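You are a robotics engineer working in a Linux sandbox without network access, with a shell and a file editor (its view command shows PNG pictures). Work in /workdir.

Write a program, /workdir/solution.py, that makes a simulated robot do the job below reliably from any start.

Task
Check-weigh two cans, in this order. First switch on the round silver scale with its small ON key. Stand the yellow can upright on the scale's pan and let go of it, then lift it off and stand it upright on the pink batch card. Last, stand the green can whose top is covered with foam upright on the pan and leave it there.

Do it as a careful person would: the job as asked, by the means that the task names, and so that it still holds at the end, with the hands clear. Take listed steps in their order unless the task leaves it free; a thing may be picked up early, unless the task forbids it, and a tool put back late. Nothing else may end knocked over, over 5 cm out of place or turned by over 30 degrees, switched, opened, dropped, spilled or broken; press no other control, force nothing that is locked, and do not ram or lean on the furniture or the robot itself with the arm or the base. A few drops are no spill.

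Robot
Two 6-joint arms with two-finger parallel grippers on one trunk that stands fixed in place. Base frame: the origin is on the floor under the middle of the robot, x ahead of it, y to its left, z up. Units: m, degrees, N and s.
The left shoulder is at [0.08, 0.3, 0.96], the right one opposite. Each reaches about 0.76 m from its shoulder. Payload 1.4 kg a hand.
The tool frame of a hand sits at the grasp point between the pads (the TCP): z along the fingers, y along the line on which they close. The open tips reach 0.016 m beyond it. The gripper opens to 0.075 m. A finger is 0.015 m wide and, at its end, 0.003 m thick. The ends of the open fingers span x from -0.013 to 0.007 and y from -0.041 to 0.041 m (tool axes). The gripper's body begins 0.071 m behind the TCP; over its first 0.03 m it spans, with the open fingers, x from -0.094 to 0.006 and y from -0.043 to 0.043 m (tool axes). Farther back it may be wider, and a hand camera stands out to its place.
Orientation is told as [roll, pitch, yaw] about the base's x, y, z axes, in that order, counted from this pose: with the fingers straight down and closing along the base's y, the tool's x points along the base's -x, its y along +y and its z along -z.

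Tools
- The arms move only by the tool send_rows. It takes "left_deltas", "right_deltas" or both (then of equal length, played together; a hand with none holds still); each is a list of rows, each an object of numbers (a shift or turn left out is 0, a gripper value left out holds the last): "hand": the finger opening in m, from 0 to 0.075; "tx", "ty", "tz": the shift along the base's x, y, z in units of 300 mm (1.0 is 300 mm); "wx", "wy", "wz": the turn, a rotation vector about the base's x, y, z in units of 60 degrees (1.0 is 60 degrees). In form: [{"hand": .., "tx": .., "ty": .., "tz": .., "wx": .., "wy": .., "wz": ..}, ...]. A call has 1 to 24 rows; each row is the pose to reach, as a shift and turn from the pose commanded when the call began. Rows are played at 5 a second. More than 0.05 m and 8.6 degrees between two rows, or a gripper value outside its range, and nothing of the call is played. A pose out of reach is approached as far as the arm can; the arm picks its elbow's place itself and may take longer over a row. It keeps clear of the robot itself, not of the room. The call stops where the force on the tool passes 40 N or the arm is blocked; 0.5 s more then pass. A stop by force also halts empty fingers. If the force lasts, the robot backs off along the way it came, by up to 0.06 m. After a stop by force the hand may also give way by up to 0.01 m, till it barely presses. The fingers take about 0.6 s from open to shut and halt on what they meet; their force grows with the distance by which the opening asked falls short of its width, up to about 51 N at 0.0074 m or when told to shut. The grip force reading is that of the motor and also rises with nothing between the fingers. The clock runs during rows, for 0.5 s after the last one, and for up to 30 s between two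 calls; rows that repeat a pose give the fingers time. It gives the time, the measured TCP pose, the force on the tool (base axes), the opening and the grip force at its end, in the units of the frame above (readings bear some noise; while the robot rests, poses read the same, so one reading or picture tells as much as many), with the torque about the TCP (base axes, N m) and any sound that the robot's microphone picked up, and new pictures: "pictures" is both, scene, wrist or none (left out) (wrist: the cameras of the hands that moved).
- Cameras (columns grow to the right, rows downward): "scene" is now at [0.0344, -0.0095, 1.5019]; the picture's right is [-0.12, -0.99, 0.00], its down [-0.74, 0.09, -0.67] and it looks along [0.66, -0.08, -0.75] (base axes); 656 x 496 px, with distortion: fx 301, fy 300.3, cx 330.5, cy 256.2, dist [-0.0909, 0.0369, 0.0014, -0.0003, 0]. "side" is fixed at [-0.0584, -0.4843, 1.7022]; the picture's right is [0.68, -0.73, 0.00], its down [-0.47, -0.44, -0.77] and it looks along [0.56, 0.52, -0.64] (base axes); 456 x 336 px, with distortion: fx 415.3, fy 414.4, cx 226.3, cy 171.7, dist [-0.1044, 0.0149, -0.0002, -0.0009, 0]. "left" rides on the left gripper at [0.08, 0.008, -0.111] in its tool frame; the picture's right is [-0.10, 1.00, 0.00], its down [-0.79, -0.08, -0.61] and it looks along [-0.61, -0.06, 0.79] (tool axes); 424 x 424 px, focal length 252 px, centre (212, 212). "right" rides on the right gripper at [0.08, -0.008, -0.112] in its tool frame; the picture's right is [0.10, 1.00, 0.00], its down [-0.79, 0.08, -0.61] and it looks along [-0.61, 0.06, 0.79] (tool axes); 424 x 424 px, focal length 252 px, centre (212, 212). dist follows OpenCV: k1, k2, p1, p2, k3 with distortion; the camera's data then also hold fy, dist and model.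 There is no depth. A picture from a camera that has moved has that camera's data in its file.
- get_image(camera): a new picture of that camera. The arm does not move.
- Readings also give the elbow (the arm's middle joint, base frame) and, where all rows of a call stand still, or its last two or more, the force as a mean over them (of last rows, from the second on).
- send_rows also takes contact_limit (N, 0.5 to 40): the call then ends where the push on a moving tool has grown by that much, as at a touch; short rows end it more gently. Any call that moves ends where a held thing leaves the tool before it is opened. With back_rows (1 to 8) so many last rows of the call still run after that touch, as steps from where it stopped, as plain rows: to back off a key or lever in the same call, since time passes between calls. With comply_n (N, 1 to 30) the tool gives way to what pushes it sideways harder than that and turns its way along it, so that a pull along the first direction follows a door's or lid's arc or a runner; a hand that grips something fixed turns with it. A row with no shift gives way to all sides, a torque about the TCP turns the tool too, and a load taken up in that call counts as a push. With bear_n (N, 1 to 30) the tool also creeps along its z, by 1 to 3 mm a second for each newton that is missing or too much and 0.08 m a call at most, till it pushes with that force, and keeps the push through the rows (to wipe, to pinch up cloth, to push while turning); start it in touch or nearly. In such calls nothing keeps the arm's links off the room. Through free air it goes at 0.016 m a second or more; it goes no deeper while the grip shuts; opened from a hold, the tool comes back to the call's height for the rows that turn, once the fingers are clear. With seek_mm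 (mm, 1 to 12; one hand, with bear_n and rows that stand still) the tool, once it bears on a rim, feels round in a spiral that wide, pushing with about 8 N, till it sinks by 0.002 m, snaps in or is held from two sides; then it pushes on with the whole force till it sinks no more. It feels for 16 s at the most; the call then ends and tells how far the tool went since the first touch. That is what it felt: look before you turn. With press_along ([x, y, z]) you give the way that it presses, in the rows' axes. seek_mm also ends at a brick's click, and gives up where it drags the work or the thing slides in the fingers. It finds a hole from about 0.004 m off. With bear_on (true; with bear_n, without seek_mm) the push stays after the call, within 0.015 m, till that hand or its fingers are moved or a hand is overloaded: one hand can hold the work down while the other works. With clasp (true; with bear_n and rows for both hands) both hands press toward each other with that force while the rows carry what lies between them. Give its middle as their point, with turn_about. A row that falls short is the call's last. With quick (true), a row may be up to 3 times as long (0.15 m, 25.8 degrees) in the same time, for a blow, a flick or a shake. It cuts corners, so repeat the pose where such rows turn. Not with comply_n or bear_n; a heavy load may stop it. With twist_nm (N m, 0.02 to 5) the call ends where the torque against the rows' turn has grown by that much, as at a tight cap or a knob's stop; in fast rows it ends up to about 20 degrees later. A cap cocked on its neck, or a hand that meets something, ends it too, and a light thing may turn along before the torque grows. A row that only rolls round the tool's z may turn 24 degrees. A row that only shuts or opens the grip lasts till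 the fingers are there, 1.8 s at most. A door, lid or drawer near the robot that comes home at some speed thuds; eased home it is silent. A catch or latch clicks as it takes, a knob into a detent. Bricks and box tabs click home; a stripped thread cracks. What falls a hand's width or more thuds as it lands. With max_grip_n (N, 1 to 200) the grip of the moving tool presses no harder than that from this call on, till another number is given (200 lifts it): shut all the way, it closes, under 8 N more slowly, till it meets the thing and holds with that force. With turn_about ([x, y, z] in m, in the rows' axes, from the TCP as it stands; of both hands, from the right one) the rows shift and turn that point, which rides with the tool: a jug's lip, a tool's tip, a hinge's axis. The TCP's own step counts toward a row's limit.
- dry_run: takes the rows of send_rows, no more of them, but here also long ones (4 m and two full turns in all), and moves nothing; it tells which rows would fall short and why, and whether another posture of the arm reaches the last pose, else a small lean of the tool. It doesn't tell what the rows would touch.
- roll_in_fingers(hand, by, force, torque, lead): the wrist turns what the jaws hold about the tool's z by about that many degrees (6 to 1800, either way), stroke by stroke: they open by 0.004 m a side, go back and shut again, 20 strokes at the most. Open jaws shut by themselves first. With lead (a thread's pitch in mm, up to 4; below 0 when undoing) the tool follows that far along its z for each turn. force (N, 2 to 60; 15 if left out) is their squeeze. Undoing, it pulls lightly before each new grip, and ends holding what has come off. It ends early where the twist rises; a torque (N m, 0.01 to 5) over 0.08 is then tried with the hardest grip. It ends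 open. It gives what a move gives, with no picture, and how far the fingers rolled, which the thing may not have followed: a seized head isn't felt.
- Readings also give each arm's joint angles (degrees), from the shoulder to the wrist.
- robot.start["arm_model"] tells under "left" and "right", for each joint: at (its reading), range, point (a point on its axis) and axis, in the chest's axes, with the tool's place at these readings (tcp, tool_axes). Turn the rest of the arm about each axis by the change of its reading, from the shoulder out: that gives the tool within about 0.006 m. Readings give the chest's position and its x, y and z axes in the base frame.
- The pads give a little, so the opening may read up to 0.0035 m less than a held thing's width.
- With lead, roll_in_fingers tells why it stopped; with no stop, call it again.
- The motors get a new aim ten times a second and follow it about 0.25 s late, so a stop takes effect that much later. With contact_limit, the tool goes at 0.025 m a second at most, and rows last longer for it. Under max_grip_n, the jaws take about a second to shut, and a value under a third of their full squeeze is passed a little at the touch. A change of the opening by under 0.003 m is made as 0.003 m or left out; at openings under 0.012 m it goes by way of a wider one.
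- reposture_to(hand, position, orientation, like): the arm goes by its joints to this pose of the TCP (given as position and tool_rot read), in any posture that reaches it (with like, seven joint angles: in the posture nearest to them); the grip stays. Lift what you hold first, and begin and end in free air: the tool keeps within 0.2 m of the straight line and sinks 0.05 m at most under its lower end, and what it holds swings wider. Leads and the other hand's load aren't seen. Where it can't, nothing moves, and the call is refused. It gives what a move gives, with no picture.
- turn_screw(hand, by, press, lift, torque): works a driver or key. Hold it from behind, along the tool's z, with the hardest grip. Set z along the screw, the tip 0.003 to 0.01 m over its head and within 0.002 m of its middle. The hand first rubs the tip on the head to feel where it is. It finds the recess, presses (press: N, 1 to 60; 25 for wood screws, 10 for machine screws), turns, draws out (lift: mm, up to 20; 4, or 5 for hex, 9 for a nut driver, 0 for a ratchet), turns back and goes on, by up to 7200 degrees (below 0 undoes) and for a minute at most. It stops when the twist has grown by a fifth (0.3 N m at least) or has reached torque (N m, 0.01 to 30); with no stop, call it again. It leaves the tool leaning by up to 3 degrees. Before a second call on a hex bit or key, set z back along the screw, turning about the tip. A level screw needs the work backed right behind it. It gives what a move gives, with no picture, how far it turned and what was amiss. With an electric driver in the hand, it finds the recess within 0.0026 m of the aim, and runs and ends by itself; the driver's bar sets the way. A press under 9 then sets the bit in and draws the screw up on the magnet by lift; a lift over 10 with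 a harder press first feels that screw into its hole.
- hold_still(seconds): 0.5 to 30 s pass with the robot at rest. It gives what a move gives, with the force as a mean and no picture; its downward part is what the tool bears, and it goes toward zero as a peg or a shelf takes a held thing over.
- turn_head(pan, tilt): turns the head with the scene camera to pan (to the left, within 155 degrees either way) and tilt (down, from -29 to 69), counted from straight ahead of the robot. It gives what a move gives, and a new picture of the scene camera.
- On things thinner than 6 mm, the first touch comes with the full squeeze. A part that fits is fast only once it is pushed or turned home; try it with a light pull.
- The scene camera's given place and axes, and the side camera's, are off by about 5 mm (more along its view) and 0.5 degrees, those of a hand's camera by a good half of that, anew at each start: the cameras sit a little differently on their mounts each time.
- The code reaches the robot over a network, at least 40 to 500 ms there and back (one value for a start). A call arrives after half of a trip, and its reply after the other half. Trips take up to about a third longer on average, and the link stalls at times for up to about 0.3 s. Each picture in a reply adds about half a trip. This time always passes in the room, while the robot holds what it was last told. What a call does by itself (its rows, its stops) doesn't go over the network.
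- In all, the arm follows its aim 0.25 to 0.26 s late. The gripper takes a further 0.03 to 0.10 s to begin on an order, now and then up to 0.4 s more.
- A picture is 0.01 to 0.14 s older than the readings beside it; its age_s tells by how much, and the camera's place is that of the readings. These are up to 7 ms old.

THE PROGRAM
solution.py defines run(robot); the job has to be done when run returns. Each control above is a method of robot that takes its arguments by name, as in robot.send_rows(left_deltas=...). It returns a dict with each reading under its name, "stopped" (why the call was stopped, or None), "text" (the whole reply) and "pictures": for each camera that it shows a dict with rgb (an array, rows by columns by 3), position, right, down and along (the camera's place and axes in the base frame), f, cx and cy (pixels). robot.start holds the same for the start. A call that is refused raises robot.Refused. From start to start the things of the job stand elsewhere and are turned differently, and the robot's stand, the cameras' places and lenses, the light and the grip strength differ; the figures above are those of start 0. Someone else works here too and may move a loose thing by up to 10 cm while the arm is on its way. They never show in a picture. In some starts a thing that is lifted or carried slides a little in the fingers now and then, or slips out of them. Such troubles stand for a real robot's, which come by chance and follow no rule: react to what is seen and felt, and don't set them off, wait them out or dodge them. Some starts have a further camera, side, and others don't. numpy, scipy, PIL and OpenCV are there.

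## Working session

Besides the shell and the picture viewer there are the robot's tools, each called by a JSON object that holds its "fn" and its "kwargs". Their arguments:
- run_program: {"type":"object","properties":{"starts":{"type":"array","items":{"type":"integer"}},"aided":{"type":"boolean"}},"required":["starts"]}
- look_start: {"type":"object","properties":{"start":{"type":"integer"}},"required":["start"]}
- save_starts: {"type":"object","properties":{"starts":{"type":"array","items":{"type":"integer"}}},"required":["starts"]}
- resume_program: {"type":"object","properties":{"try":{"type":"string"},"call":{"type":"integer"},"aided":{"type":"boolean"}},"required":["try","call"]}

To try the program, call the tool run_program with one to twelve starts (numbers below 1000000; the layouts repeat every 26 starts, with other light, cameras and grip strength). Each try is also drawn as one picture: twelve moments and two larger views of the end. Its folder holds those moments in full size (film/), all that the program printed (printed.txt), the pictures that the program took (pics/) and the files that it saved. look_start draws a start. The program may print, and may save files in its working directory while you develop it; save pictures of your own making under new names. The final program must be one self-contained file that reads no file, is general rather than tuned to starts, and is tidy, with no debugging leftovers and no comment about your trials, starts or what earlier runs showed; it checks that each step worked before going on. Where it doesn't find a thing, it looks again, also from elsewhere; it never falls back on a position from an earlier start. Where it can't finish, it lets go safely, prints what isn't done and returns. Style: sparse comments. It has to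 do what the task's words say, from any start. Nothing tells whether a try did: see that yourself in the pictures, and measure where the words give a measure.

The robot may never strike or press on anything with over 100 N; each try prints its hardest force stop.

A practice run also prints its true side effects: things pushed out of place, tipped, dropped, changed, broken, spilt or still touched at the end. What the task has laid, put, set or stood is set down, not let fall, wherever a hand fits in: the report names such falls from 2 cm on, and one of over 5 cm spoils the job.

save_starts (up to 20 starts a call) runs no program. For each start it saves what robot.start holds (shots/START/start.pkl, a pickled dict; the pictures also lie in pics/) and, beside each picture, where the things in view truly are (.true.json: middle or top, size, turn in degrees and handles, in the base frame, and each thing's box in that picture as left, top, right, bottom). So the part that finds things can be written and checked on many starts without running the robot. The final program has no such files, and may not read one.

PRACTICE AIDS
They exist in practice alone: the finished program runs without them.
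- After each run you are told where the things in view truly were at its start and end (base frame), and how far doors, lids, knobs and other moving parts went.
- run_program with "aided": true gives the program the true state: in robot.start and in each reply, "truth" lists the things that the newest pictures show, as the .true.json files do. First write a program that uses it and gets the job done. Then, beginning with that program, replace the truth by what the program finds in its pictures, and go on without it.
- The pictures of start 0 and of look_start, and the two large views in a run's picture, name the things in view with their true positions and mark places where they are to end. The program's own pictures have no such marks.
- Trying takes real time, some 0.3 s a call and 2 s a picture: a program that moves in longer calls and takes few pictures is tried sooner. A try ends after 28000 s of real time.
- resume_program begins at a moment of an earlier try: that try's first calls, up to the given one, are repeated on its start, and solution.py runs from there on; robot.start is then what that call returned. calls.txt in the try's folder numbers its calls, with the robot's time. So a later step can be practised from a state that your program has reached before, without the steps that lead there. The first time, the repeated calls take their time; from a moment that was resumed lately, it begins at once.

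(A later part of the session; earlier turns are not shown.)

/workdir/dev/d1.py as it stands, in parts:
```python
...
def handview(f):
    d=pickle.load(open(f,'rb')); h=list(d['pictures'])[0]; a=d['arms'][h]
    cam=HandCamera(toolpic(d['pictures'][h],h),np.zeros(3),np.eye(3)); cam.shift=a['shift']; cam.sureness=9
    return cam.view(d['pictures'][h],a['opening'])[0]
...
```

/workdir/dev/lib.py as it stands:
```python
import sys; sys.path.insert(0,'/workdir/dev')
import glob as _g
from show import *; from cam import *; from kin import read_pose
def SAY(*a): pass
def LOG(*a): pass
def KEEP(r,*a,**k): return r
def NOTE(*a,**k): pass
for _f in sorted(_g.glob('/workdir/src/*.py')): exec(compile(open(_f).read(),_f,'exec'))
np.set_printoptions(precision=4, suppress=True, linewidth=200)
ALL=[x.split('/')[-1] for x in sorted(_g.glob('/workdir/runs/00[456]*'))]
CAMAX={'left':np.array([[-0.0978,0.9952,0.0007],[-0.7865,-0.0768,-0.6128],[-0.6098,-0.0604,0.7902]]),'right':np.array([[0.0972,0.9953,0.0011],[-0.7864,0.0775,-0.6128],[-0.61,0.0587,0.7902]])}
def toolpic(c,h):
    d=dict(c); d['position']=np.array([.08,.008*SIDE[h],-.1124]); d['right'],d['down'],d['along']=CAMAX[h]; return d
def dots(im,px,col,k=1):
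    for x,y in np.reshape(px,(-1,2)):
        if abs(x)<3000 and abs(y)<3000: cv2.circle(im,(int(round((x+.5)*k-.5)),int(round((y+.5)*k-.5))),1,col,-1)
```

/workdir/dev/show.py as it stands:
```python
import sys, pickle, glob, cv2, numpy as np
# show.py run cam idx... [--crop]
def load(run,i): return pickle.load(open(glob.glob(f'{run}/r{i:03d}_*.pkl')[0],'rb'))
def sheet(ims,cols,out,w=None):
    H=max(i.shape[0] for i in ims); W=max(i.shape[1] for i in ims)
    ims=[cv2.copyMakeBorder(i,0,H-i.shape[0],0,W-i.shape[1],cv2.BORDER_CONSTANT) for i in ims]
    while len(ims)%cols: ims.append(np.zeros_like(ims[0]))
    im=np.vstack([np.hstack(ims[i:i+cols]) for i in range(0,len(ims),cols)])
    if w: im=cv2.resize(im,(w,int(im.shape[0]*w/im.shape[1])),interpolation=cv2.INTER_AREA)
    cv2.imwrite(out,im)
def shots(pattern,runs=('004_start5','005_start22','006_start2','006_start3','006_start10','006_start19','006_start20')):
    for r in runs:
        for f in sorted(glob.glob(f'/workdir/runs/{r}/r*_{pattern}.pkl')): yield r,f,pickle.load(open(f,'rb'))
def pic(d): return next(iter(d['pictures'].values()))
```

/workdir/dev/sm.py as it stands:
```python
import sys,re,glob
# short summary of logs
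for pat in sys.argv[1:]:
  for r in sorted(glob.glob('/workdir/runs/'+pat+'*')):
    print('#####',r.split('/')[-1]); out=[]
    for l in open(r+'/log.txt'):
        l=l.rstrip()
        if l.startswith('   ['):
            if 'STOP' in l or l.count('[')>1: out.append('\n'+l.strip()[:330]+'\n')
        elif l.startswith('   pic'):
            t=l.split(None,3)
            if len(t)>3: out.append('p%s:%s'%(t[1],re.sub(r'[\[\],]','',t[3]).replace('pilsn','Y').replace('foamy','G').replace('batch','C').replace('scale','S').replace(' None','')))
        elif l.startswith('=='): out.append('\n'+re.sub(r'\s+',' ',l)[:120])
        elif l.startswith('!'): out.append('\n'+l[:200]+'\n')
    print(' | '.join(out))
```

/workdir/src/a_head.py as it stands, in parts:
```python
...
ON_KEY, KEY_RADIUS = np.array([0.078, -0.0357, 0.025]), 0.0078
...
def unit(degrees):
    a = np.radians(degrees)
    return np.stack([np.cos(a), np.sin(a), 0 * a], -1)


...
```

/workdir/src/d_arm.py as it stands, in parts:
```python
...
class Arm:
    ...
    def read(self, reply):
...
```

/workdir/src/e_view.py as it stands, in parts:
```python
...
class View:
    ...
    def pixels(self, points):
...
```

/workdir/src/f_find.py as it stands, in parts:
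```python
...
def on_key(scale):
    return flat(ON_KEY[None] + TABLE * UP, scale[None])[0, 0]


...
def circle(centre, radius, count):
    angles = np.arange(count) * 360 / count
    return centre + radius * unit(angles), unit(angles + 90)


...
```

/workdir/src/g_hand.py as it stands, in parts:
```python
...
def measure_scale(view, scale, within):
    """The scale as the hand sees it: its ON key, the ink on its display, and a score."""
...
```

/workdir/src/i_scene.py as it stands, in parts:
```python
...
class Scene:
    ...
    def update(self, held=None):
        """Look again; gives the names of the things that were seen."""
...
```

{"fn": "run_program", "kwargs": {"starts": [7,8,9,10,11,12,13,14], "aided": true}}

```text
start 7: the program ran to its end; ended at 234 s after 85 calls; force stops 0; side effects: none; picture: runs/017_start7/film.png
truly, at the start (base frame, m): scale power key middle [0.576, -0.295, 0.924], slid to -0.0 (shut 0.0, open 0.002); pilsner can middle [0.378, 0.121, 0.978], turned 13.0 degrees; scale pan top [0.552, -0.213, 0.934], turned -90.0 degrees; batch card middle [0.585, -0.027, 0.901], turned -77.0 degrees; foamy dark ale can middle [0.585, 0.169, 0.978], turned -61.0 degrees; can tab middle [0.39, -0.482, 1.054], turned to -0.0 degrees (shut 0.0, open 85.0); can tab middle [0.39, -0.406, 1.054], turned to -0.0 degrees (shut 0.0, open 85.0); dark ale can middle [0.4, -0.479, 0.979], turned 26.0 degrees; dark ale can middle [0.398, -0.4, 0.978], turned 38.0 degrees; can tab middle [0.376, 0.131, 1.054], turned to -0.0 degrees (shut 0.0, open 85.0); can tab middle [0.408, -0.548, 1.054], turned to -0.0 degrees (shut 0.0, open 85.0); dark ale can middle [0.401, -0.556, 0.979], turned -74.0 degrees; can tab middle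 [0.378, -0.321, 1.054], turned to -0.0 degrees (shut 0.0, open 85.0); dark ale can middle [0.386, -0.329, 0.978], turned 5.0 degrees; can tab middle [0.391, -0.627, 1.054], turned to -0.0 degrees (shut 0.0, open 85.0); dark ale can middle [0.4, -0.623, 0.979], turned 172.0 degrees
truly, at the end (base frame, m): scale power key middle [0.576, -0.295, 0.924], slid to -0.0 (shut 0.0, open 0.002); pilsner can middle [0.593, -0.025, 0.981], turned -30.0 degrees; scale pan top [0.552, -0.213, 0.934], turned -90.0 degrees; batch card middle [0.585, -0.027, 0.901], turned -77.0 degrees; foamy dark ale can middle [0.553, -0.215, 1.012], turned -94.0 degrees; can tab middle [0.39, -0.482, 1.054], turned to -0.0 degrees (shut 0.0, open 85.0); can tab middle [0.39, -0.406, 1.054], turned to -0.0 degrees (shut 0.0, open 85.0); can tab middle [0.408, -0.548, 1.054], turned to -0.0 degrees (shut 0.0, open 85.0); can tab middle [0.378, -0.321, 1.054], turned to -0.0 degrees (shut 0.0, open 85.0); dark ale can middle [0.4, -0.479, 0.979], turned 26.0 degrees; can tab middle [0.391, -0.627, 1.054], turned to -0.0 degrees (shut 0.0, open 85.0); dark ale can middle [0.398, -0.4, 0.978], turned 38.0 degrees; dark ale can middle [0.401, -0.556, 0.979], turned -74.0 degrees; dark ale can middle [0.386, -0.329, 0.978], turned 5.0 degrees; can tab middle [0.4, -0.267, 1.054], turned to -0.0 degrees (shut 0.0, open 85.0); dark ale can middle [0.4, -0.623, 0.979], turned 172.0 degrees
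truly, parts that move: scale power key slides from 0 (shut) to 2 (open) mm: -0 at the start, -0 to -0 on the way, -0 at the end; can tab turns from 0 (shut) to 85 (open) degrees: -0 at the start, -0 to -0 on the way, -0 at the end; can tab turns from 0 (shut) to 85 (open) degrees: -0 at the start, -0 to -0 on the way, -0 at the end; can tab turns from 0 (shut) to 85 (open) degrees: -0 at the start, -0 to -0 on the way, -0 at the end; can tab turns from 0 (shut) to 85 (open) degrees: -0 at the start, -0 to -0 on the way, -0 at the end; can tab turns from 0 (shut) to 85 (open) degrees: -0 at the start, -0 to -0 on the way, -0 at the end; can tab turns from 0 (shut) to 85 (open) degrees: -0 at the start, -0 to -0 on the way, -0 at the end; can tab turns from 0 (shut) to 85 (open) degrees: -0 at the start, -0 to -0 on the way, -0 at the end

start 8: the program ran to its end; ended at 172 s after 86 calls; force stops 0; side effects: none; picture: runs/017_start8/film.png
truly, at the start (base frame, m): scale power key middle [0.576, -0.295, 0.924], slid to -0.0 (shut 0.0, open 0.002); pilsner can middle [0.43, 0.045, 0.978], turned 111.0 degrees; scale pan top [0.552, -0.213, 0.934], turned -90.0 degrees; batch card middle [0.582, -0.01, 0.901], turned -74.0 degrees; foamy dark ale can middle [0.479, 0.205, 0.978], turned 115.0 degrees; can tab middle [0.39, -0.482, 1.054], turned to -0.0 degrees (shut 0.0, open 85.0); can tab middle [0.39, -0.406, 1.054], turned to -0.0 degrees (shut 0.0, open 85.0); dark ale can middle [0.4, -0.479, 0.979], turned 26.0 degrees; dark ale can middle [0.398, -0.4, 0.978], turned 38.0 degrees; can tab middle [0.408, -0.548, 1.054], turned to -0.0 degrees (shut 0.0, open 85.0); can tab middle [0.378, -0.321, 1.054], turned to -0.0 degrees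 (shut 0.0, open 85.0); dark ale can middle [0.401, -0.556, 0.979], turned -74.0 degrees; dark ale can middle [0.386, -0.329, 0.978], turned 5.0 degrees; dark ale can middle [0.4, -0.623, 0.979], turned 172.0 degrees; can tab middle [0.4, -0.267, 1.054], turned to -0.0 degrees (shut 0.0, open 85.0); dark ale can middle [0.392, -0.259, 0.978], turned 125.0 degrees
truly, at the end (base frame, m): scale power key middle [0.576, -0.295, 0.924], slid to -0.0 (shut 0.0, open 0.002); pilsner can middle [0.589, -0.011, 0.981], turned 130.0 degrees; scale pan top [0.552, -0.213, 0.934], turned -90.0 degrees; batch card middle [0.582, -0.01, 0.901], turned -74.0 degrees; foamy dark ale can middle [0.48, 0.165, 0.978], turned 105.0 degrees; can tab middle [0.581, -0.018, 1.056], turned to -0.0 degrees (shut 0.0, open 85.0); digital scale middle [0.566, -0.23, 0.917], turned 41.0 degrees; can tab middle [0.4, -0.267, 1.054], turned to -0.0 degrees (shut 0.0, open 85.0); dark ale can middle [0.392, -0.259, 0.978], turned 125.0 degrees
truly, parts that move: scale power key slides from 0 (shut) to 2 (open) mm: -0 at the start, -0 to -0 on the way, -0 at the end; can tab turns from 0 (shut) to 85 (open) degrees: -0 at the start, -0 to -0 on the way, -0 at the end; can tab turns from 0 (shut) to 85 (open) degrees: -0 at the start, -0 to -0 on the way, -0 at the end; can tab turns from 0 (shut) to 85 (open) degrees: -0 at the start, -0 to -0 on the way, -0 at the end; can tab turns from 0 (shut) to 85 (open) degrees: -0 at the start, -0 to -0 on the way, -0 at the end; can tab turns from 0 (shut) to 85 (open) degrees: -0 at the start, -0 to -0 on the way, -0 at the end; can tab turns from 0 (shut) to 85 (open) degrees: -0 at the start, -0 to -0 on the way, -0 at the end; scale zero key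 slides from 0 (shut) to 2 (open) mm: -0 at the start, -0 to -0 on the way, -0 at the end
Stopped('stopped in row 6 (right hand): the held thing left the tool; the commanded pose is now the measured one')

start 9: the program ran to its end; ended at 269 s after 111 calls; force stops 0; side effects: none; picture: runs/017_start9/film.png
truly, at the start (base frame, m): scale power key middle [0.676, -0.245, 0.924], slid to -0.0 (shut 0.0, open 0.002); pilsner can middle [0.56, 0.055, 0.978], turned 69.0 degrees; scale pan top [0.652, -0.163, 0.934], turned -90.0 degrees; batch card middle [0.707, 0.018, 0.901], turned -94.0 degrees; foamy dark ale can middle [0.564, 0.311, 0.978], turned -45.0 degrees; dark ale can middle [0.486, -0.279, 0.978], turned 5.0 degrees; dark ale can middle [0.498, -0.35, 0.978], turned 38.0 degrees; dark ale can middle [0.492, -0.209, 0.978], turned 125.0 degrees; can tab middle [0.478, -0.271, 1.054], turned to -0.0 degrees (shut 0.0, open 85.0); dark ale can middle [0.5, -0.429, 0.979], turned 26.0 degrees; can tab middle [0.49, -0.356, 1.054], turned to -0.0 degrees (shut 0.0, open 85.0); can tab middle [0.5, -0.217, 1.054], turned to -0.0 degrees (shut 0.0, open 85.0); can tab middle [0.49, -0.432, 1.054], turned to -0.0 degrees (shut 0.0, open 85.0); dark ale can middle [0.501, -0.506, 0.979], turned -74.0 degrees; can tab middle [0.508, -0.498, 1.054], turned to -0.0 degrees (shut 0.0, open 85.0); dark ale can middle [0.5, -0.573, 0.979], turned 172.0 degrees
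truly, at the end (base frame, m): scale power key middle [0.676, -0.246, 0.924], slid to -0.0 (shut 0.0, open 0.002); pilsner can middle [0.718, 0.032, 0.981], turned 103.0 degrees; scale pan top [0.652, -0.163, 0.934], turned -90.0 degrees; batch card middle [0.707, 0.018, 0.901], turned -94.0 degrees; foamy dark ale can middle [0.651, -0.154, 1.012], turned -135.0 degrees; can tab middle [0.49, -0.432, 1.054], turned to -0.0 degrees (shut 0.0, open 85.0); can tab middle [0.49, -0.356, 1.054], turned to -0.0 degrees (shut 0.0, open 85.0); can tab middle [0.508, -0.498, 1.054], turned to -0.0 degrees (shut 0.0, open 85.0); can tab middle [0.491, -0.577, 1.054], turned to -0.0 degrees (shut 0.0, open 85.0); dark ale can middle [0.5, -0.429, 0.979], turned 26.0 degrees; dark ale can middle [0.501, -0.506, 0.979], turned -74.0 degrees; can tab middle [0.478, -0.271, 1.054], turned to -0.0 degrees (shut 0.0, open 85.0); dark ale can middle [0.498, -0.35, 0.978], turned 38.0 degrees; dark ale can middle [0.5, -0.573, 0.979], turned 172.0 degrees; dark ale can middle [0.486, -0.279, 0.978], turned 5.0 degrees; dark ale can middle [0.501, -0.639, 0.979], turned -98.0 degrees
truly, parts that move: scale power key slides from 0 (shut) to 2 (open) mm: -0 at the start, -0 to -0 on the way, -0 at the end; can tab turns from 0 (shut) to 85 (open) degrees: -0 at the start, -0 to -0 on the way, -0 at the end; can tab turns from 0 (shut) to 85 (open) degrees: -0 at the start, -0 to -0 on the way, -0 at the end; can tab turns from 0 (shut) to 85 (open) degrees: -0 at the start, -0 to -0 on the way, -0 at the end; can tab turns from 0 (shut) to 85 (open) degrees: -0 at the start, -0 to -0 on the way, -0 at the end; can tab turns from 0 (shut) to 85 (open) degrees: -0 at the start, -0 to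 -0 on the way, -0 at the end; can tab turns from 0 (shut) to 85 (open) degrees: -0 at the start, -0 to -0 on the way, -0 at the end; scale zero key slides from 0 (shut) to 2 (open) mm: -0 at the start, -0 to -0 on the way, -0 at the end

start 10: the program ran to its end; ended at 239 s after 92 calls; force stops 0; side effects: none; picture: runs/017_start10/film.png
truly, at the start (base frame, m): scale power key middle [0.576, -0.295, 0.924], slid to -0.0 (shut 0.0, open 0.002); pilsner can middle [0.59, 0.11, 0.978], turned 19.0 degrees; scale pan top [0.552, -0.213, 0.934], turned -90.0 degrees; batch card middle [0.573, -0.027, 0.901], turned -22.0 degrees; foamy dark ale can middle [0.44, 0.138, 0.978], turned 2.0 degrees; can tab middle [0.39, -0.482, 1.054], turned to -0.0 degrees (shut 0.0, open 85.0); can tab middle [0.39, -0.406, 1.054], turned to -0.0 degrees (shut 0.0, open 85.0); dark ale can middle [0.4, -0.479, 0.979], turned 26.0 degrees; dark ale can middle [0.398, -0.4, 0.978], turned 38.0 degrees; can tab middle [0.408, -0.548, 1.054], turned to -0.0 degrees (shut 0.0, open 85.0); dark ale can middle [0.401, -0.556, 0.979], turned -74.0 degrees; can tab middle [0.378, -0.321, 1.054], turned to -0.0 degrees (shut 0.0, open 85.0); dark ale can middle [0.386, -0.329, 0.978], turned 5.0 degrees; can tab middle [0.391, -0.627, 1.054], turned to -0.0 degrees (shut 0.0, open 85.0); dark ale can middle [0.4, -0.623, 0.979], turned 172.0 degrees; can tab middle [0.4, -0.267, 1.054], turned to -0.0 degrees (shut 0.0, open 85.0)
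truly, at the end (base frame, m): pilsner can middle [0.584, -0.024, 0.981], turned -35.0 degrees; scale pan top [0.552, -0.213, 0.934], turned -90.0 degrees; batch card middle [0.573, -0.027, 0.901], turned -22.0 degrees; foamy dark ale can middle [0.549, -0.211, 1.012], turned -90.0 degrees; can tab middle [0.39, -0.482, 1.054], turned to -0.0 degrees (shut 0.0, open 85.0); can tab middle [0.39, -0.406, 1.054], turned to -0.0 degrees (shut 0.0, open 85.0); can tab middle [0.408, -0.548, 1.054], turned to -0.0 degrees (shut 0.0, open 85.0); can tab middle [0.378, -0.321, 1.054], turned to -0.0 degrees (shut 0.0, open 85.0); dark ale can middle [0.4, -0.479, 0.979], turned 26.0 degrees; can tab middle [0.391, -0.627, 1.054], turned to -0.0 degrees (shut 0.0, open 85.0); dark ale can middle [0.398, -0.4, 0.978], turned 38.0 degrees; dark ale can middle [0.401, -0.556, 0.979], turned -74.0 degrees; dark ale can middle [0.386, -0.329, 0.978], turned 5.0 degrees; can tab middle [0.4, -0.267, 1.054], turned to -0.0 degrees (shut 0.0, open 85.0); dark ale can middle [0.4, -0.623, 0.979], turned 172.0 degrees; can tab middle [0.408, -0.697, 1.054], turned to -0.0 degrees (shut 0.0, open 85.0)
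truly, parts that move: scale power key slides from 0 (shut) to 2 (open) mm: -0 at the start, -0 to -0 on the way, -0 at the end; can tab turns from 0 (shut) to 85 (open) degrees: -0 at the start, -0 to -0 on the way, -0 at the end; can tab turns from 0 (shut) to 85 (open) degrees: -0 at the start, -0 to -0 on the way, -0 at the end; can tab turns from 0 (shut) to 85 (open) degrees: -0 at the start, -0 to -0 on the way, -0 at the end; can tab turns from 0 (shut) to 85 (open) degrees: -0 at the start, -0 to -0 on the way, -0 at the end; can tab turns from 0 (shut) to 85 (open) degrees: -0 at the start, -0 to -0 on the way, -0 at the end; can tab turns from 0 (shut) to 85 (open) degrees: -0 at the start, -0 to -0 on the way, -0 at the end; scale zero key slides from 0 (shut) to 2 (open) mm: -0 at the start, -0 to -0 on the way, -0 at the end

start 11: the program ran to its end; ended at 192 s after 88 calls; force stops 0; side effects: none; picture: runs/017_start11/film.png
truly, at the start (base frame, m): scale power key middle [0.576, -0.295, 0.924], slid to -0.0 (shut 0.0, open 0.002); pilsner can middle [0.593, 0.065, 0.978], turned 66.0 degrees; scale pan top [0.552, -0.213, 0.934], turned -90.0 degrees; batch card middle [0.597, -0.04, 0.901], turned 0.0 degrees; foamy dark ale can middle [0.435, 0.15, 0.978], turned -50.0 degrees; can tab middle [0.39, -0.482, 1.054], turned to -0.0 degrees (shut 0.0, open 85.0); can tab middle [0.39, -0.406, 1.054], turned to -0.0 degrees (shut 0.0, open 85.0); dark ale can middle [0.4, -0.479, 0.979], turned 26.0 degrees; dark ale can middle [0.398, -0.4, 0.978], turned 38.0 degrees; can tab middle [0.378, -0.321, 1.054], turned to -0.0 degrees (shut 0.0, open 85.0); dark ale can middle [0.401, -0.556, 0.979], turned -74.0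 degrees; dark ale can middle [0.386, -0.329, 0.978], turned 5.0 degrees; can tab middle [0.391, -0.627, 1.054], turned to -0.0 degrees (shut 0.0, open 85.0); dark ale can middle [0.4, -0.623, 0.979], turned 172.0 degrees; can tab middle [0.4, -0.267, 1.054], turned to -0.0 degrees (shut 0.0, open 85.0); dark ale can middle [0.392, -0.259, 0.978], turned 125.0 degrees
truly, at the end (base frame, m): scale power key middle [0.576, -0.295, 0.924], slid to -0.0 (shut 0.0, open 0.002); pilsner can middle [0.603, -0.04, 0.981], turned 30.0 degrees; scale pan top [0.552, -0.213, 0.934], turned -90.0 degrees; batch card middle [0.597, -0.04, 0.901], turned 0.0 degrees; foamy dark ale can middle [0.566, -0.216, 1.012], turned -134.0 degrees; can tab middle [0.39, -0.482, 1.054], turned to -0.0 degrees (shut 0.0, open 85.0); can tab middle [0.39, -0.406, 1.054], turned to -0.0 degrees (shut 0.0, open 85.0); can tab middle [0.408, -0.548, 1.054], turned to -0.0 degrees (shut 0.0, open 85.0); can tab middle [0.378, -0.321, 1.054], turned to -0.0 degrees (shut 0.0, open 85.0); dark ale can middle [0.4, -0.479, 0.979], turned 26.0 degrees; dark ale can middle [0.398, -0.4, 0.978], turned 38.0 degrees; can tab middle [0.391, -0.627, 1.054], turned to -0.0 degrees (shut 0.0, open 85.0); dark ale can middle [0.401, -0.556, 0.979], turned -74.0 degrees; dark ale can middle [0.386, -0.329, 0.978], turned 5.0 degrees; can tab middle [0.4, -0.267, 1.054], turned to -0.0 degrees (shut 0.0, open 85.0); dark ale can middle [0.4, -0.623, 0.979], turned 172.0 degrees
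truly, parts that move: scale power key slides from 0 (shut) to 2 (open) mm: -0 at the start, -0 to -0 on the way, -0 at the end; can tab turns from 0 (shut) to 85 (open) degrees: -0 at the start, -0 to -0 on the way, -0 at the end; can tab turns from 0 (shut) to 85 (open) degrees: -0 at the start, -0 to -0 on the way, -0 at the end; can tab turns from 0 (shut) to 85 (open) degrees: -0 at the start, -0 to -0 on the way, -0 at the end; can tab turns from 0 (shut) to 85 (open) degrees: -0 at the start, -0 to -0 on the way, -0 at the end; can tab turns from 0 (shut) to 85 (open) degrees: -0 at the start, -0 to -0 on the way, -0 at the end; can tab turns from 0 (shut) to 85 (open) degrees: -0 at the start, -0 to -0 on the way, -0 at the end; scale zero key slides from 0 (shut) to 2 (open) mm: -0 at the start, -0 to -0 on the way, -0 at the end

start 12: the program ran to its end; ended at 198 s after 89 calls; force stops 0; side effects: none; picture: runs/017_start12/film.png
truly, at the start (base frame, m): scale power key middle [0.576, -0.295, 0.924], slid to -0.0 (shut 0.0, open 0.002); pilsner can middle [0.402, 0.104, 0.978], turned 129.0 degrees; scale pan top [0.552, -0.213, 0.934], turned -90.0 degrees; batch card middle [0.592, 0.006, 0.901], turned -92.0 degrees; foamy dark ale can middle [0.512, 0.171, 0.978], turned 156.0 degrees; can tab middle [0.39, -0.482, 1.054], turned to -0.0 degrees (shut 0.0, open 85.0); can tab middle [0.39, -0.406, 1.054], turned to -0.0 degrees (shut 0.0, open 85.0); dark ale can middle [0.4, -0.479, 0.979], turned 26.0 degrees; dark ale can middle [0.398, -0.4, 0.978], turned 38.0 degrees; can tab middle [0.408, -0.548, 1.054], turned to -0.0 degrees (shut 0.0, open 85.0); dark ale can middle [0.401, -0.556, 0.979], turned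 -74.0 degrees; can tab middle [0.378, -0.321, 1.054], turned to -0.0 degrees (shut 0.0, open 85.0); dark ale can middle [0.386, -0.329, 0.978], turned 5.0 degrees; can tab middle [0.394, 0.097, 1.054], turned to -0.0 degrees (shut 0.0, open 85.0); can tab middle [0.391, -0.627, 1.054], turned to -0.0 degrees (shut 0.0, open 85.0); dark ale can middle [0.4, -0.623, 0.979], turned 172.0 degrees
truly, at the end (base frame, m): scale power key middle [0.576, -0.295, 0.924], slid to -0.0 (shut 0.0, open 0.002); pilsner can middle [0.595, 0.003, 0.981], turned 106.0 degrees; scale pan top [0.552, -0.213, 0.934], turned -90.0 degrees; batch card middle [0.592, 0.006, 0.901], turned -92.0 degrees; foamy dark ale can middle [0.553, -0.211, 1.012], turned 65.0 degrees; can tab middle [0.39, -0.482, 1.054], turned to -0.0 degrees (shut 0.0, open 85.0); can tab middle [0.39, -0.406, 1.054], turned to -0.0 degrees (shut 0.0, open 85.0); can tab middle [0.408, -0.548, 1.054], turned to -0.0 degrees (shut 0.0, open 85.0); can tab middle [0.378, -0.321, 1.054], turned to -0.0 degrees (shut 0.0, open 85.0); dark ale can middle [0.4, -0.479, 0.979], turned 26.0 degrees; dark ale can middle [0.398, -0.4, 0.978], turned 38.0 degrees; can tab middle [0.391, -0.627, 1.054], turned to -0.0 degrees (shut 0.0, open 85.0); dark ale can middle [0.401, -0.556, 0.979], turned -74.0 degrees; dark ale can middle [0.386, -0.329, 0.978], turned 5.0 degrees; can tab middle [0.4, -0.267, 1.054], turned to -0.0 degrees (shut 0.0, open 85.0); dark ale can middle [0.4, -0.623, 0.979], turned 172.0 degrees
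truly, parts that move: scale power key slides from 0 (shut) to 2 (open) mm: -0 at the start, -0 to -0 on the way, -0 at the end; can tab turns from 0 (shut) to 85 (open) degrees: -0 at the start, -0 to -0 on the way, -0 at the end; can tab turns from 0 (shut) to 85 (open) degrees: -0 at the start, -0 to -0 on the way, -0 at the end; can tab turns from 0 (shut) to 85 (open) degrees: -0 at the start, -0 to -0 on the way, -0 at the end; can tab turns from 0 (shut) to 85 (open) degrees: -0 at the start, -0 to -0 on the way, -0 at the end; can tab turns from 0 (shut) to 85 (open) degrees: -0 at the start, -0 to -0 on the way, -0 at the end; can tab turns from 0 (shut) to 85 (open) degrees: -0 at the start, -0 to -0 on the way, -0 at the end; can tab turns from 0 (shut) to 85 (open) degrees: -0 at the start, -0 to -0 on the way, -0 at the end

start 13: the program ran to its end; ended at 202 s after 92 calls; force stops 0; side effects: none; picture: runs/017_start13/film.png
truly, at the start (base frame, m): scale power key middle [0.576, -0.295, 0.924], slid to -0.0 (shut 0.0, open 0.002); pilsner can middle [0.418, 0.021, 0.978], turned -174.0 degrees; scale pan top [0.552, -0.213, 0.934], turned -90.0 degrees; batch card middle [0.587, -0.006, 0.901], turned 68.0 degrees; foamy dark ale can middle [0.553, 0.142, 0.978], turned -119.0 degrees; can tab middle [0.39, -0.482, 1.054], turned to -0.0 degrees (shut 0.0, open 85.0); can tab middle [0.39, -0.406, 1.054], turned to -0.0 degrees (shut 0.0, open 85.0); dark ale can middle [0.4, -0.479, 0.979], turned 26.0 degrees; dark ale can middle [0.398, -0.4, 0.978], turned 38.0 degrees; can tab middle [0.408, -0.548, 1.054], turned to -0.0 degrees (shut 0.0, open 85.0); dark ale can middle [0.401, -0.556, 0.979], turned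 -74.0 degrees; can tab middle [0.378, -0.321, 1.054], turned to -0.0 degrees (shut 0.0, open 85.0); dark ale can middle [0.386, -0.329, 0.978], turned 5.0 degrees; can tab middle [0.391, -0.627, 1.054], turned to -0.0 degrees (shut 0.0, open 85.0); dark ale can middle [0.4, -0.623, 0.979], turned 172.0 degrees; can tab middle [0.4, -0.267, 1.054], turned to -0.0 degrees (shut 0.0, open 85.0)
truly, at the end (base frame, m): scale power key middle [0.576, -0.295, 0.924], slid to -0.0 (shut 0.0, open 0.002); pilsner can middle [0.588, 0.006, 0.981], turned -175.0 degrees; scale pan top [0.552, -0.213, 0.934], turned -90.0 degrees; batch card middle [0.587, -0.006, 0.901], turned 68.0 degrees; foamy dark ale can middle [0.55, -0.21, 1.012], turned 165.0 degrees; can tab middle [0.39, -0.482, 1.054], turned to -0.0 degrees (shut 0.0, open 85.0); can tab middle [0.39, -0.406, 1.054], turned to -0.0 degrees (shut 0.0, open 85.0); can tab middle [0.408, -0.548, 1.054], turned to -0.0 degrees (shut 0.0, open 85.0); can tab middle [0.378, -0.321, 1.054], turned to -0.0 degrees (shut 0.0, open 85.0); dark ale can middle [0.4, -0.479, 0.979], turned 26.0 degrees; can tab middle [0.391, -0.627, 1.054], turned to -0.0 degrees (shut 0.0, open 85.0); dark ale can middle [0.398, -0.4, 0.978], turned 38.0 degrees; dark ale can middle [0.401, -0.556, 0.979], turned -74.0 degrees; dark ale can middle [0.386, -0.329, 0.978], turned 5.0 degrees; can tab middle [0.4, -0.267, 1.054], turned to -0.0 degrees (shut 0.0, open 85.0); dark ale can middle [0.4, -0.623, 0.979], turned 172.0 degrees
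truly, parts that move: scale power key slides from 0 (shut) to 2 (open) mm: -0 at the start, -0 to -0 on the way, -0 at the end; can tab turns from 0 (shut) to 85 (open) degrees: -0 at the start, -0 to -0 on the way, -0 at the end; can tab turns from 0 (shut) to 85 (open) degrees: -0 at the start, -0 to -0 on the way, -0 at the end; can tab turns from 0 (shut) to 85 (open) degrees: -0 at the start, -0 to -0 on the way, -0 at the end; can tab turns from 0 (shut) to 85 (open) degrees: -0 at the start, -0 to -0 on the way, -0 at the end; can tab turns from 0 (shut) to 85 (open) degrees: -0 at the start, -0 to -0 on the way, -0 at the end; can tab turns from 0 (shut) to 85 (open) degrees: -0 at the start, -0 to -0 on the way, -0 at the end; scale zero key slides from 0 (shut) to 2 (open) mm: -0 at the start, -0 to -0 on the way, -0 at the end

start 14: the program ran to its end; ended at 243 s after 99 calls; force stops 0; side effects: none; picture: runs/017_start14/film.png
truly, at the start (base frame, m): scale power key middle [0.576, -0.295, 0.924], slid to -0.0 (shut 0.0, open 0.002); pilsner can middle [0.402, 0.108, 0.978], turned 116.0 degrees; scale pan top [0.552, -0.213, 0.934], turned -90.0 degrees; batch card middle [0.597, -0.04, 0.901], turned 0.0 degrees; foamy dark ale can middle [0.571, 0.174, 0.978], turned -137.0 degrees; can tab middle [0.39, -0.482, 1.054], turned to -0.0 degrees (shut 0.0, open 85.0); can tab middle [0.39, -0.406, 1.054], turned to -0.0 degrees (shut 0.0, open 85.0); dark ale can middle [0.4, -0.479, 0.979], turned 26.0 degrees; dark ale can middle [0.398, -0.4, 0.978], turned 38.0 degrees; can tab middle [0.408, -0.548, 1.054], turned to -0.0 degrees (shut 0.0, open 85.0); can tab middle [0.378, -0.321, 1.054], turned to -0.0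 degrees (shut 0.0, open 85.0); dark ale can middle [0.401, -0.556, 0.979], turned -74.0 degrees; dark ale can middle [0.386, -0.329, 0.978], turned 5.0 degrees; can tab middle [0.392, 0.103, 1.054], turned to -0.0 degrees (shut 0.0, open 85.0); dark ale can middle [0.4, -0.623, 0.979], turned 172.0 degrees; can tab middle [0.4, -0.267, 1.054], turned to -0.0 degrees (shut 0.0, open 85.0)
truly, at the end (base frame, m): scale power key middle [0.576, -0.295, 0.924], slid to -0.0 (shut 0.0, open 0.002); pilsner can middle [0.596, -0.036, 0.981], turned 107.0 degrees; scale pan top [0.552, -0.213, 0.934], turned -90.0 degrees; batch card middle [0.597, -0.04, 0.901], turned 0.0 degrees; foamy dark ale can middle [0.557, -0.219, 1.012], turned 133.0 degrees; can tab middle [0.39, -0.482, 1.054], turned to -0.0 degrees (shut 0.0, open 85.0); can tab middle [0.39, -0.406, 1.054], turned to -0.0 degrees (shut 0.0, open 85.0); can tab middle [0.378, -0.321, 1.054], turned to -0.0 degrees (shut 0.0, open 85.0); can tab middle [0.408, -0.548, 1.054], turned to -0.0 degrees (shut 0.0, open 85.0); dark ale can middle [0.4, -0.479, 0.979], turned 26.0 degrees; dark ale can middle [0.398, -0.4, 0.978], turned 38.0 degrees; can tab middle [0.391, -0.627, 1.054], turned to -0.0 degrees (shut 0.0, open 85.0); dark ale can middle [0.401, -0.556, 0.979], turned -74.0 degrees; dark ale can middle [0.386, -0.329, 0.978], turned 5.0 degrees; can tab middle [0.4, -0.267, 1.054], turned to -0.0 degrees (shut 0.0, open 85.0); dark ale can middle [0.4, -0.623, 0.979], turned 172.0 degrees
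truly, parts that move: scale power key slides from 0 (shut) to 2 (open) mm: -0 at the start, -0 to -0 on the way, -0 at the end; can tab turns from 0 (shut) to 85 (open) degrees: -0 at the start, -0 to -0 on the way, -0 at the end; can tab turns from 0 (shut) to 85 (open) degrees: -0 at the start, -0 to -0 on the way, -0 at the end; can tab turns from 0 (shut) to 85 (open) degrees: -0 at the start, -0 to -0 on the way, -0 at the end; can tab turns from 0 (shut) to 85 (open) degrees: -0 at the start, -0 to -0 on the way, -0 at the end; can tab turns from 0 (shut) to 85 (open) degrees: -0 at the start, -0 to -0 on the way, -0 at the end; can tab turns from 0 (shut) to 85 (open) degrees: -0 at the start, -0 to -0 on the way, -0 at the end; can tab turns from 0 (shut) to 85 (open) degrees: -0 at the start, -0 to -0 on the way, -0 at the end
```

```bash
cd /workdir; python3 dev/sm.py 017 | grep -v -e 'heard: click' -e '^ | $' | sed -E 's/\[ ?[-0-9. ]+\] None//; s/== move //' | cut -c1-330; tail -12 runs/017_start8/log.txt | cut -c1-250
```

```text
##### 017_start10
p0:Y 590 110 978 0; S 552 -213 934; C 573 -27 901 0; G 440 138 978 0 | 
! pressed 1 0.2322 0.9451
yellow pan right  0.0281 | p12:Y 589 111 979 1 | p13:Y 541 -200 1013 2 | p14:Y 544 -202 1012 0 | 
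yellow card right  0.029 | p21:Y 582 -24 981 2 | p22:Y 584 -24 981 0 | 
green pan right  0.0289 | p28:G 440 138 979 0 | p29:G 546 -209 1013 3 | p30:G 549 -211 1012 0
##### 017_start11
p0:Y 593 65 978 0; S 552 -213 934; C 597 -40 901 0; G 435 150 978 0 | 
! pressed 1 0.2961 0.9423
yellow pan right  0.0289 | p12:Y 593 65 979 0 | p13:Y 561 -209 1013 1 | p14:Y 562 -211 1012 0 | 
yellow card right  0.0291 | p21:Y 600 -42 981 2 | p22:Y 603 -40 981 0 | 
green pan right  0.0289 | p29:G 435 150 979 0 | p30:G 566 -215 1012 1 | p31:G 566 -216 1012 0
##### 017_start12
p0:Y 402 104 978 0; S 552 -213 934; C 592 6 901 0; G 512 171 978 0 | 
! pressed 1 0.5494 1.0306
yellow pan right  0.0288 | p12:Y 402 103 979 0 | p13:Y 554 -212 1012 0 | 
yellow card right  0.029 | p20:Y 555 -212 1012 0 | p21:Y 595 3 981 0 | 
green pan right  0.0286 | p28:G 512 171 979 0 | p29:G 553 -211 1012 0
##### 017_start13
p0:Y 418 21 978 0; S 552 -213 934; C 587 -6 901 0; G 553 142 978 0 | 
! pressed 1 None 0.9746
yellow pan right  0.0289 | p12:Y 418 21 979 0 | p13:Y 548 -211 1013 1 | p14:Y 549 -209 1012 0 | 
yellow card right  0.0289 | p22:Y 587 6 981 1 | p23:Y 588 6 981 0 | 
green pan right  0.0286 | p29:G 553 143 979 0 | p30:G 548 -212 1013 2 | p31:G 550 -210 1012 0
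##### 017_start14
p0:Y 402 108 978 0; S 552 -213 934; C 597 -40 901 0; G 571 174 978 0 | 
! pressed 1 0.255 0.9498
yellow pan right  0.0289 | p12:Y 401 109 979 1 | p13:Y 551 -208 1013 2 | p14:Y 551 -213 1012 0 | p16:Y 551 -212 1012 0 | 
yellow card right  0.0289 | p21:Y 552 -212 1012 0 | p22:Y 598 -40 982 2 | p23:Y 596 -36 981 0 | 
green pan right  0.0275 | p30:G 570 175 979 0 | p31:G 558 -215 1014 4 | p32:G 558 -219 1012 0 | p33:G 557 -219 1012 0
##### 017_start7
p0:Y 378 121 978 0; S 552 -213 934; C 585 -27 901 0; G 585 169 978 0 | 
! pressed 1 0.2199 0.9384
yellow pan right  0.0289 | p12:Y 378 121 979 0 | p13:Y 549 -207 1013 3 | p14:Y 555 -208 1012 0 | 
yellow card right  0.0291 | p22:Y 592 -26 981 1 | p23:Y 593 -25 981 0 | 
green pan left  0.0276 | p29:G 585 169 979 0 | p30:G 550 -213 1013 2 | p31:G 553 -215 1012 0
##### 017_start8
p0:Y 430 45 978 0; S 552 -213 934; C 582 -10 901 0; G 479 205 978 0 | 
! pressed 1 0.5311 1.0288
yellow pan right  0.0289 | p12:Y 430 45 979 0 | p13:Y 547 -198 1013 2 | p14:Y 549 -202 1012 0 | 
yellow card right  0.0291 | p22:Y 590 -12 981 1 | p23:Y 589 -11 981 0 | 
green pan right  0.0288 | p30:G 478 205 979 0 | 
[172r24] 477 162 1118 39 79 4 | res 74 -363 -45 -83 -9 -2 | F 0 0 -1 w0.0 STOP ['stopped in row 6 (right hand): the held thing left the tool; the commanded pose is now the measured one']
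! Stopped('stopped in row 6 (right hand): the held thing left the tool; the commanded pose is now the measured one')
 | p31:G 480 165 978 0
##### 017_start9
p0:Y 560 55 978 0; S 652 -163 934; C 707 18 901 0; G 564 311 978 0 | 
! pressed 1 0.1731 0.8201
yellow pan right  0.0221 | p12:Y 560 56 979 0 | p13:Y 648 -150 1012 1 | p14:Y 649 -150 1012 0 | 
yellow card right  0.0233 | p20:Y 650 -150 1012 0 | p21:Y 718 32 981 0 | 
green pan left [ 0.5639 0.3118 1.022 1.3458 55. 0. ] [0.5521 0.1708 0.9 ] 0.0221 | p28:G 564 311 979 0 | p29:G 557 172 979 1 | p30:G 559 172 978 0 | 
green pan right  0.0221 | p36:G 558 172 979 0 | p37:G 649 -152 1013 1 | p38:G 651 -154 1012 0
  in hand [-0.8 -0.4 33.1] 0.56
beyond -0.0116 0.0183
carry [[0.472, 0.211, 1.072, 50.369], [0.477, 0.104, 1.066, 27.214], [0.499, 0.002, 1.068, 0.406], [0.514, -0.09, 1.097, -21.268], [0.55, -0.201, 1.106, -44.667]] 0.0311
   stroke [2 1 5 5 4 4 1 2] [ 61.  25. 145. 159. 129. 137.  31.  37.]
   [172r24] 477 162 1118 39 79 4 | res 74 -363 -45 -83 -9 -2 | F 0 0 -1 w0.0 STOP ['stopped in row 6 (right hand): the held thing left the tool; the commanded pose is now the measured one']
! Stopped('stopped in row 6 (right hand): the held thing left the tool; the commanded pose is now the measured one')
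   pic 31 left foamy [480, 165, 978] 0
   pic 32 right 
   pic 33 scene 
  see yellow [ 0.6098 -0.0102  0.9   ] 0.42 None 0.0
  see green None 0.0 None 0.0
  card None 0.0
```

```bash
cd /workdir/dev; cat > h1.py <<'EOF'
from lib import *
import re,glob
def hops(pats):
  H=[]
  for p in pats:
    for r in sorted(glob.glob('/workdir/runs/'+p+'*')):
        T={}; cur=None
        for l in open(r+'/log.txt'):
            if l.startswith('   pic'):
                for n,v in re.findall(r'(pilsn|foamy|batch|scale) \[(.*?)\]',l): T[n]=np.array(eval(v))/1000
                if cur: cur['after']=T[cur['n']]
            if l.startswith('== move'): cur=None; n={'y':'pilsn','g':'foamy'}[l.split()[2][0]]; where=l.split()[3]; before=T[n]; spot='None' not in l
            if l.startswith('HOP'):
                cur={k:(np.array(v) if k!='hand' else v) for k,v in eval(l[4:]).items()}; cur.update(n=n,run=r.split('_')[-1],where=where,before=before,spot=spot,true=T['scale' if where=='pan' else 'batch']); H.append(cur)
  return H
if __name__=='__main__':
  H=hops(sys.argv[1:]); f=lambda v:'%4d %4d'%tuple((v[:2]*1000).round())
  def loc(v,h): return np.array([v[:2]@unit(h)[:2],v[:2]@unit(h+90)[:2]])
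  print('run hand where | e_can e_goal | a_pick a_place (heading frame) | got-leave dz | err')
  for h in H:
    if h['spot']: continue
    print(h['run'][5:].ljust(3),h['hand'][0],h['n'][0],h['where'].ljust(4),'|',f(h['foot']-h['before']),'|',f(h['goal']-h['true']),'|',f(loc(h['held'][:3]-h['before'],h['held'][3])),'%4d'%h['held'][3],'|',f(loc(h['got'][:3]-h['after'],h['got'][3])),'%4d'%h['got'][3],'|',f(h['got']-h['leave']),'%3d'%((h['got']-h['leave'])[2]*1000),'|',f(h['after']-h['true']))
EOF
python3 h1.py 017
```

```text
run hand where | e_can e_goal | a_pick a_place (heading frame) | got-leave dz | err
10  r p pan  |    2    4 |   -3    2 |    1    2   48 |    5    1  -49 |    1    4   0 |   -8   11
10  r p card |    0    0 |    1    0 |   11    1  -42 |    7   -1   -1 |    6    1   5 |   11    3
10  r f pan  |   -5    3 |   -3    2 |    3   -1   46 |    4   -1  -44 |    0    0   0 |   -3    2
11  r p pan  |    8   -2 |    6    2 |   10    7   32 |    1    1  -39 |    2    3  -4 |   10    2
11  r p card |    7    2 |    3   -1 |   -1   -1  -40 |   -4    0   -4 |    4    0   4 |    6    0
11  r f pan  |    5   -4 |    6    2 |    1    4   43 |   -9    0  -39 |    1    2  -6 |   14   -3
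12  r p pan  |    6    3 |    1    0 |    4    0   34 |    1    0  -39 |    3   -1  -3 |    2    1
12  r p card |    7   -1 |    7    3 |    4    0  -40 |    5    4    9 |    2   -1   2 |    3   -3
12  r f pan  |    5    6 |    1    0 |    6    4   45 |    0    0  -44 |    1    1  -3 |    1    2
13  r p pan  |    0    4 |   -7    0 |   16   -6    6 |   14   -3  -44 |    0    3   0 |   -3    4
13  r p card |   -2   -1 |   -3    4 |   15    0  -45 |   13   -5    4 |    2    4   0 |    1   12
13  r f pan  |   -4    2 |   -7    0 |    9   -9   31 |   10   -3  -44 |    2    1   0 |   -2    3
14  r p pan  |    8    2 |    2    1 |    4   10   40 |   -4    5  -39 |   -1    4  -7 |   -1    1
14  r p card |    7   -2 |    2    2 |    0    1  -38 |    2   -1   31 |    4    6   7 |   -1    4
14  r f pan  |    1   -4 |    2    1 |    6   13   42 |   -1    4  -44 |   -1    2 -10 |    5   -6
7   r p pan  |    2   -3 |    0    1 |    8   -6   47 |    7   -5  -39 |   -1    1   0 |    3    5
7   r p card |    4   -1 |    2   -1 |    7   -1  -41 |    6   -3   -2 |    9    0  21 |    8    2
7   l f pan  |    5    0 |    0    1 |   10    0  -13 |    4    3  -45 |    2    0   7 |    1   -2
8   r p pan  |   15    2 |    6    4 |    1    5   18 |   -2    3  -39 |    2    2  -4 |   -3   11
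8   r p card |   13   -1 |   10    0 |    8    0  -37 |    6    0   38 |    4    5   7 |    7   -1
9   r p pan  |    7    3 |    1    4 |    5   -1    5 |    5   -2  -31 |    2    3  -3 |   -3   13
9   r p card |   -3    5 |    2    2 |    8    0  -45 |    2   -3   26 |    0    4   7 |   11   14
9   r f pan  |    0    2 |    1    4 |    4    0   43 |    6   -1  -31 |    0    3  -6 |   -1    9
```

```bash
cd /workdir; for r in runs/016* runs/017*; do echo -n "${r##*_}: "; grep -e 'in hand' -e HOP $r/log.txt | python3 -c "
import sys,re
L=sys.stdin.read().split('\n'); o=[]
for i,l in enumerate(L):
    if l.startswith('HOP'):
        d=lambda s:float(re.findall(r'\[(.*?)\]',s)[0].split()[2])
        o.append('%.0f>%.0f'%(d(L[i-1]),d(L[i+1])))
print(' '.join(o))"; done; grep -A22 -m2 'beyond' runs/017_start7/log.txt | tail -27 | cut -c1-170 | grep -v -e HOP -e 'pic [0-9]* [a-z]* $'
```

```text
start2: 
start5: 
start6: 
start10: 36>25 42>41 51>27
start11: 43>35 44>35 43>49
start12: 36>43 46>38 41>40
start13: 28>29 31>39 27>31
start14: 34>43 36>37 36>29
start7: 26>40 38>14 26>30
start8: 39>45 44>44
start9: 34>28 23>32 35>40 37>37
  see yellow [ 0.5895 -0.2204  0.9   ] 0.67 [ 0.5591 -0.2092  0.934 ] 0.63
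  see green [0.5897 0.1686 0.9   ] 0.69 None 0.0
  card [  0.5867  -0.0278 -76.8034] 0.9989
--
beyond 0.0035 -0.0028
carry [[0.56, -0.214, 1.08, -41.1], [0.581, -0.134, 1.073, -23.45], [0.578, -0.082, 1.073, -14.062], [0.579, -0.056, 1.056, -8.125], [0.59, -0.028, 1.048, -2.669]] 0.0308
   stroke [2 2 6 3 3 2 3 3] [ 36.  28. 104.  55.  38.  34.  38.  44.]
   [154r24] 600 -27 1039 -3 69 -1 | res -10 -1 -25 0 -4 -2 | F 0 0 2 w65.0  
   [156r6] 599 -28 1040 -3 69 -1 | res 1 1 -1 0 0 0 | F 0 0 1 w65.0  
   pic 22 right pilsn [592, -26, 981] 1
  in hand [-2.4 -0.3 13.9] 0.71
   [159r3] 599 -29 1040 -3 69 -1 | res 0 1 -1 0 0 0 | F 0 1 0 w74.9  
   pic 23 right pilsn [593, -25, 981] 0
  in hand [-0.9  1.4 13.5] 0.71
   [164r14] 526 -22 1073 -3 68 -2 | res -2 -1 6 0 1 1 | F 4 2 2 w74.9  
right travel [  0.24  -0.46   1.15 -35.    50.     0.  ] least 0.021 5
   [171r24] 240 -460 1148 -35 50 0 | res 0 0 2 0 0 0 | F -1 2 -4 w74.9  
  see yellow [ 0.5974 -0.0284  0.9   ] 0.66 None 0.0
  see green [0.5899 0.1688 0.9   ] 0.71 None 0.0
  card [  0.5843  -0.0281 -78.138 ] 0.6359
== move green pan left [  0.5899   0.1688   1.022  -13.9028  85.       0.    ] None 0.0276
left travel [  0.507   0.189   1.042 -13.903  85.      0.   ] least 0.044 2
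   [176l18] 505 192 1037 -14 84 -1 | res 3 -2 5 0 1 1 | F -2 1 0 w75.1  
```

```bash
cd /workdir/dev; grep -e '^key' -e '^goal' -e '^press' -e pressed ../runs/016_start2/log.txt; grep -h '^key' ../runs/017*/log.txt | awk '{printf "%s ", $NF}'; cat > v8.py <<'EOF'
from d1 import *
r='/workdir/runs/'+sys.argv[1]; log=open(r+'/log.txt').read()
sc=np.array(re.findall(r'search scale \[(.*?)\]',log)[-1].split(),float)
keys=[np.array(k.split(),float) for k in re.findall(r'\nkey \[(.*?)\]',log)]
sc[:2]+=(keys[0]-on_key(sc))[:2]; ims=[]
for i in map(int,sys.argv[2:]):
    f=glob.glob(r+'/r%03d_*'%i)[0]; v=handview(f); im=pic(pickle.load(open(f,'rb')))['rgb'][...,::-1].copy()
    k,_,s=measure_scale(v,sc,0.012)[:3]; print(i,k,s)
    dots(im,v.pixels(circle(k,KEY_RADIUS,12)[0]),(0,0,255)); ims.append(im[:290])
sheet(ims,len(ims),'/workdir/pics/v5.png',1500)
EOF
python3 v8.py 016_start2 4 5 6 9
```

```text
press right [  0.6733  -0.1594   0.9365  45.      42.5    -70.    ] 0.0178
key [ 0.6809 -0.1484  0.9222] [ 0.0002  0.0036 -0.0028] 0.0 0.5492
key [ 0.6852 -0.15    0.9207] [ 0.0043 -0.0016 -0.0043] 0.4245
key [ 0.6848 -0.1557  0.9257] [ 0.0039 -0.0074  0.0007] 0.3783
goal [  0.6785  -0.1638   0.9384  35.      37.5    -90.    ]
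! pressed 0 None 0.5116
key [ 0.6814 -0.1541  0.9262] [ 0.0005 -0.0057  0.0012] 0.4182
key [ 0.6807 -0.1497  0.9263] [-0.0002 -0.0013  0.0013] 0.4681
goal [  0.6745  -0.1577   0.939   35.      37.5    -90.    ]
! pressed 1 None 0.5587
0.9287 0.9322 0.9239 0.9689 0.9127 0.863 1.0382 0.9832 0.9318 0.9816 0.9532 0.908 0.9442 0.9167 0.8957 0.9688 0.9313 0.9099 1.0411 0.99 0.9589 0.7593 0.615 0.6216 4 [ 0.6819 -0.1485  0.9261] 0.5294752866859554
5 [ 0.6812 -0.1554  0.9281] 0.4178599821621059
6 [ 0.6807 -0.1501  0.9289] 0.41448430452993235
9 [ 0.6807 -0.1496  0.9263] 0.47825550804401723
```

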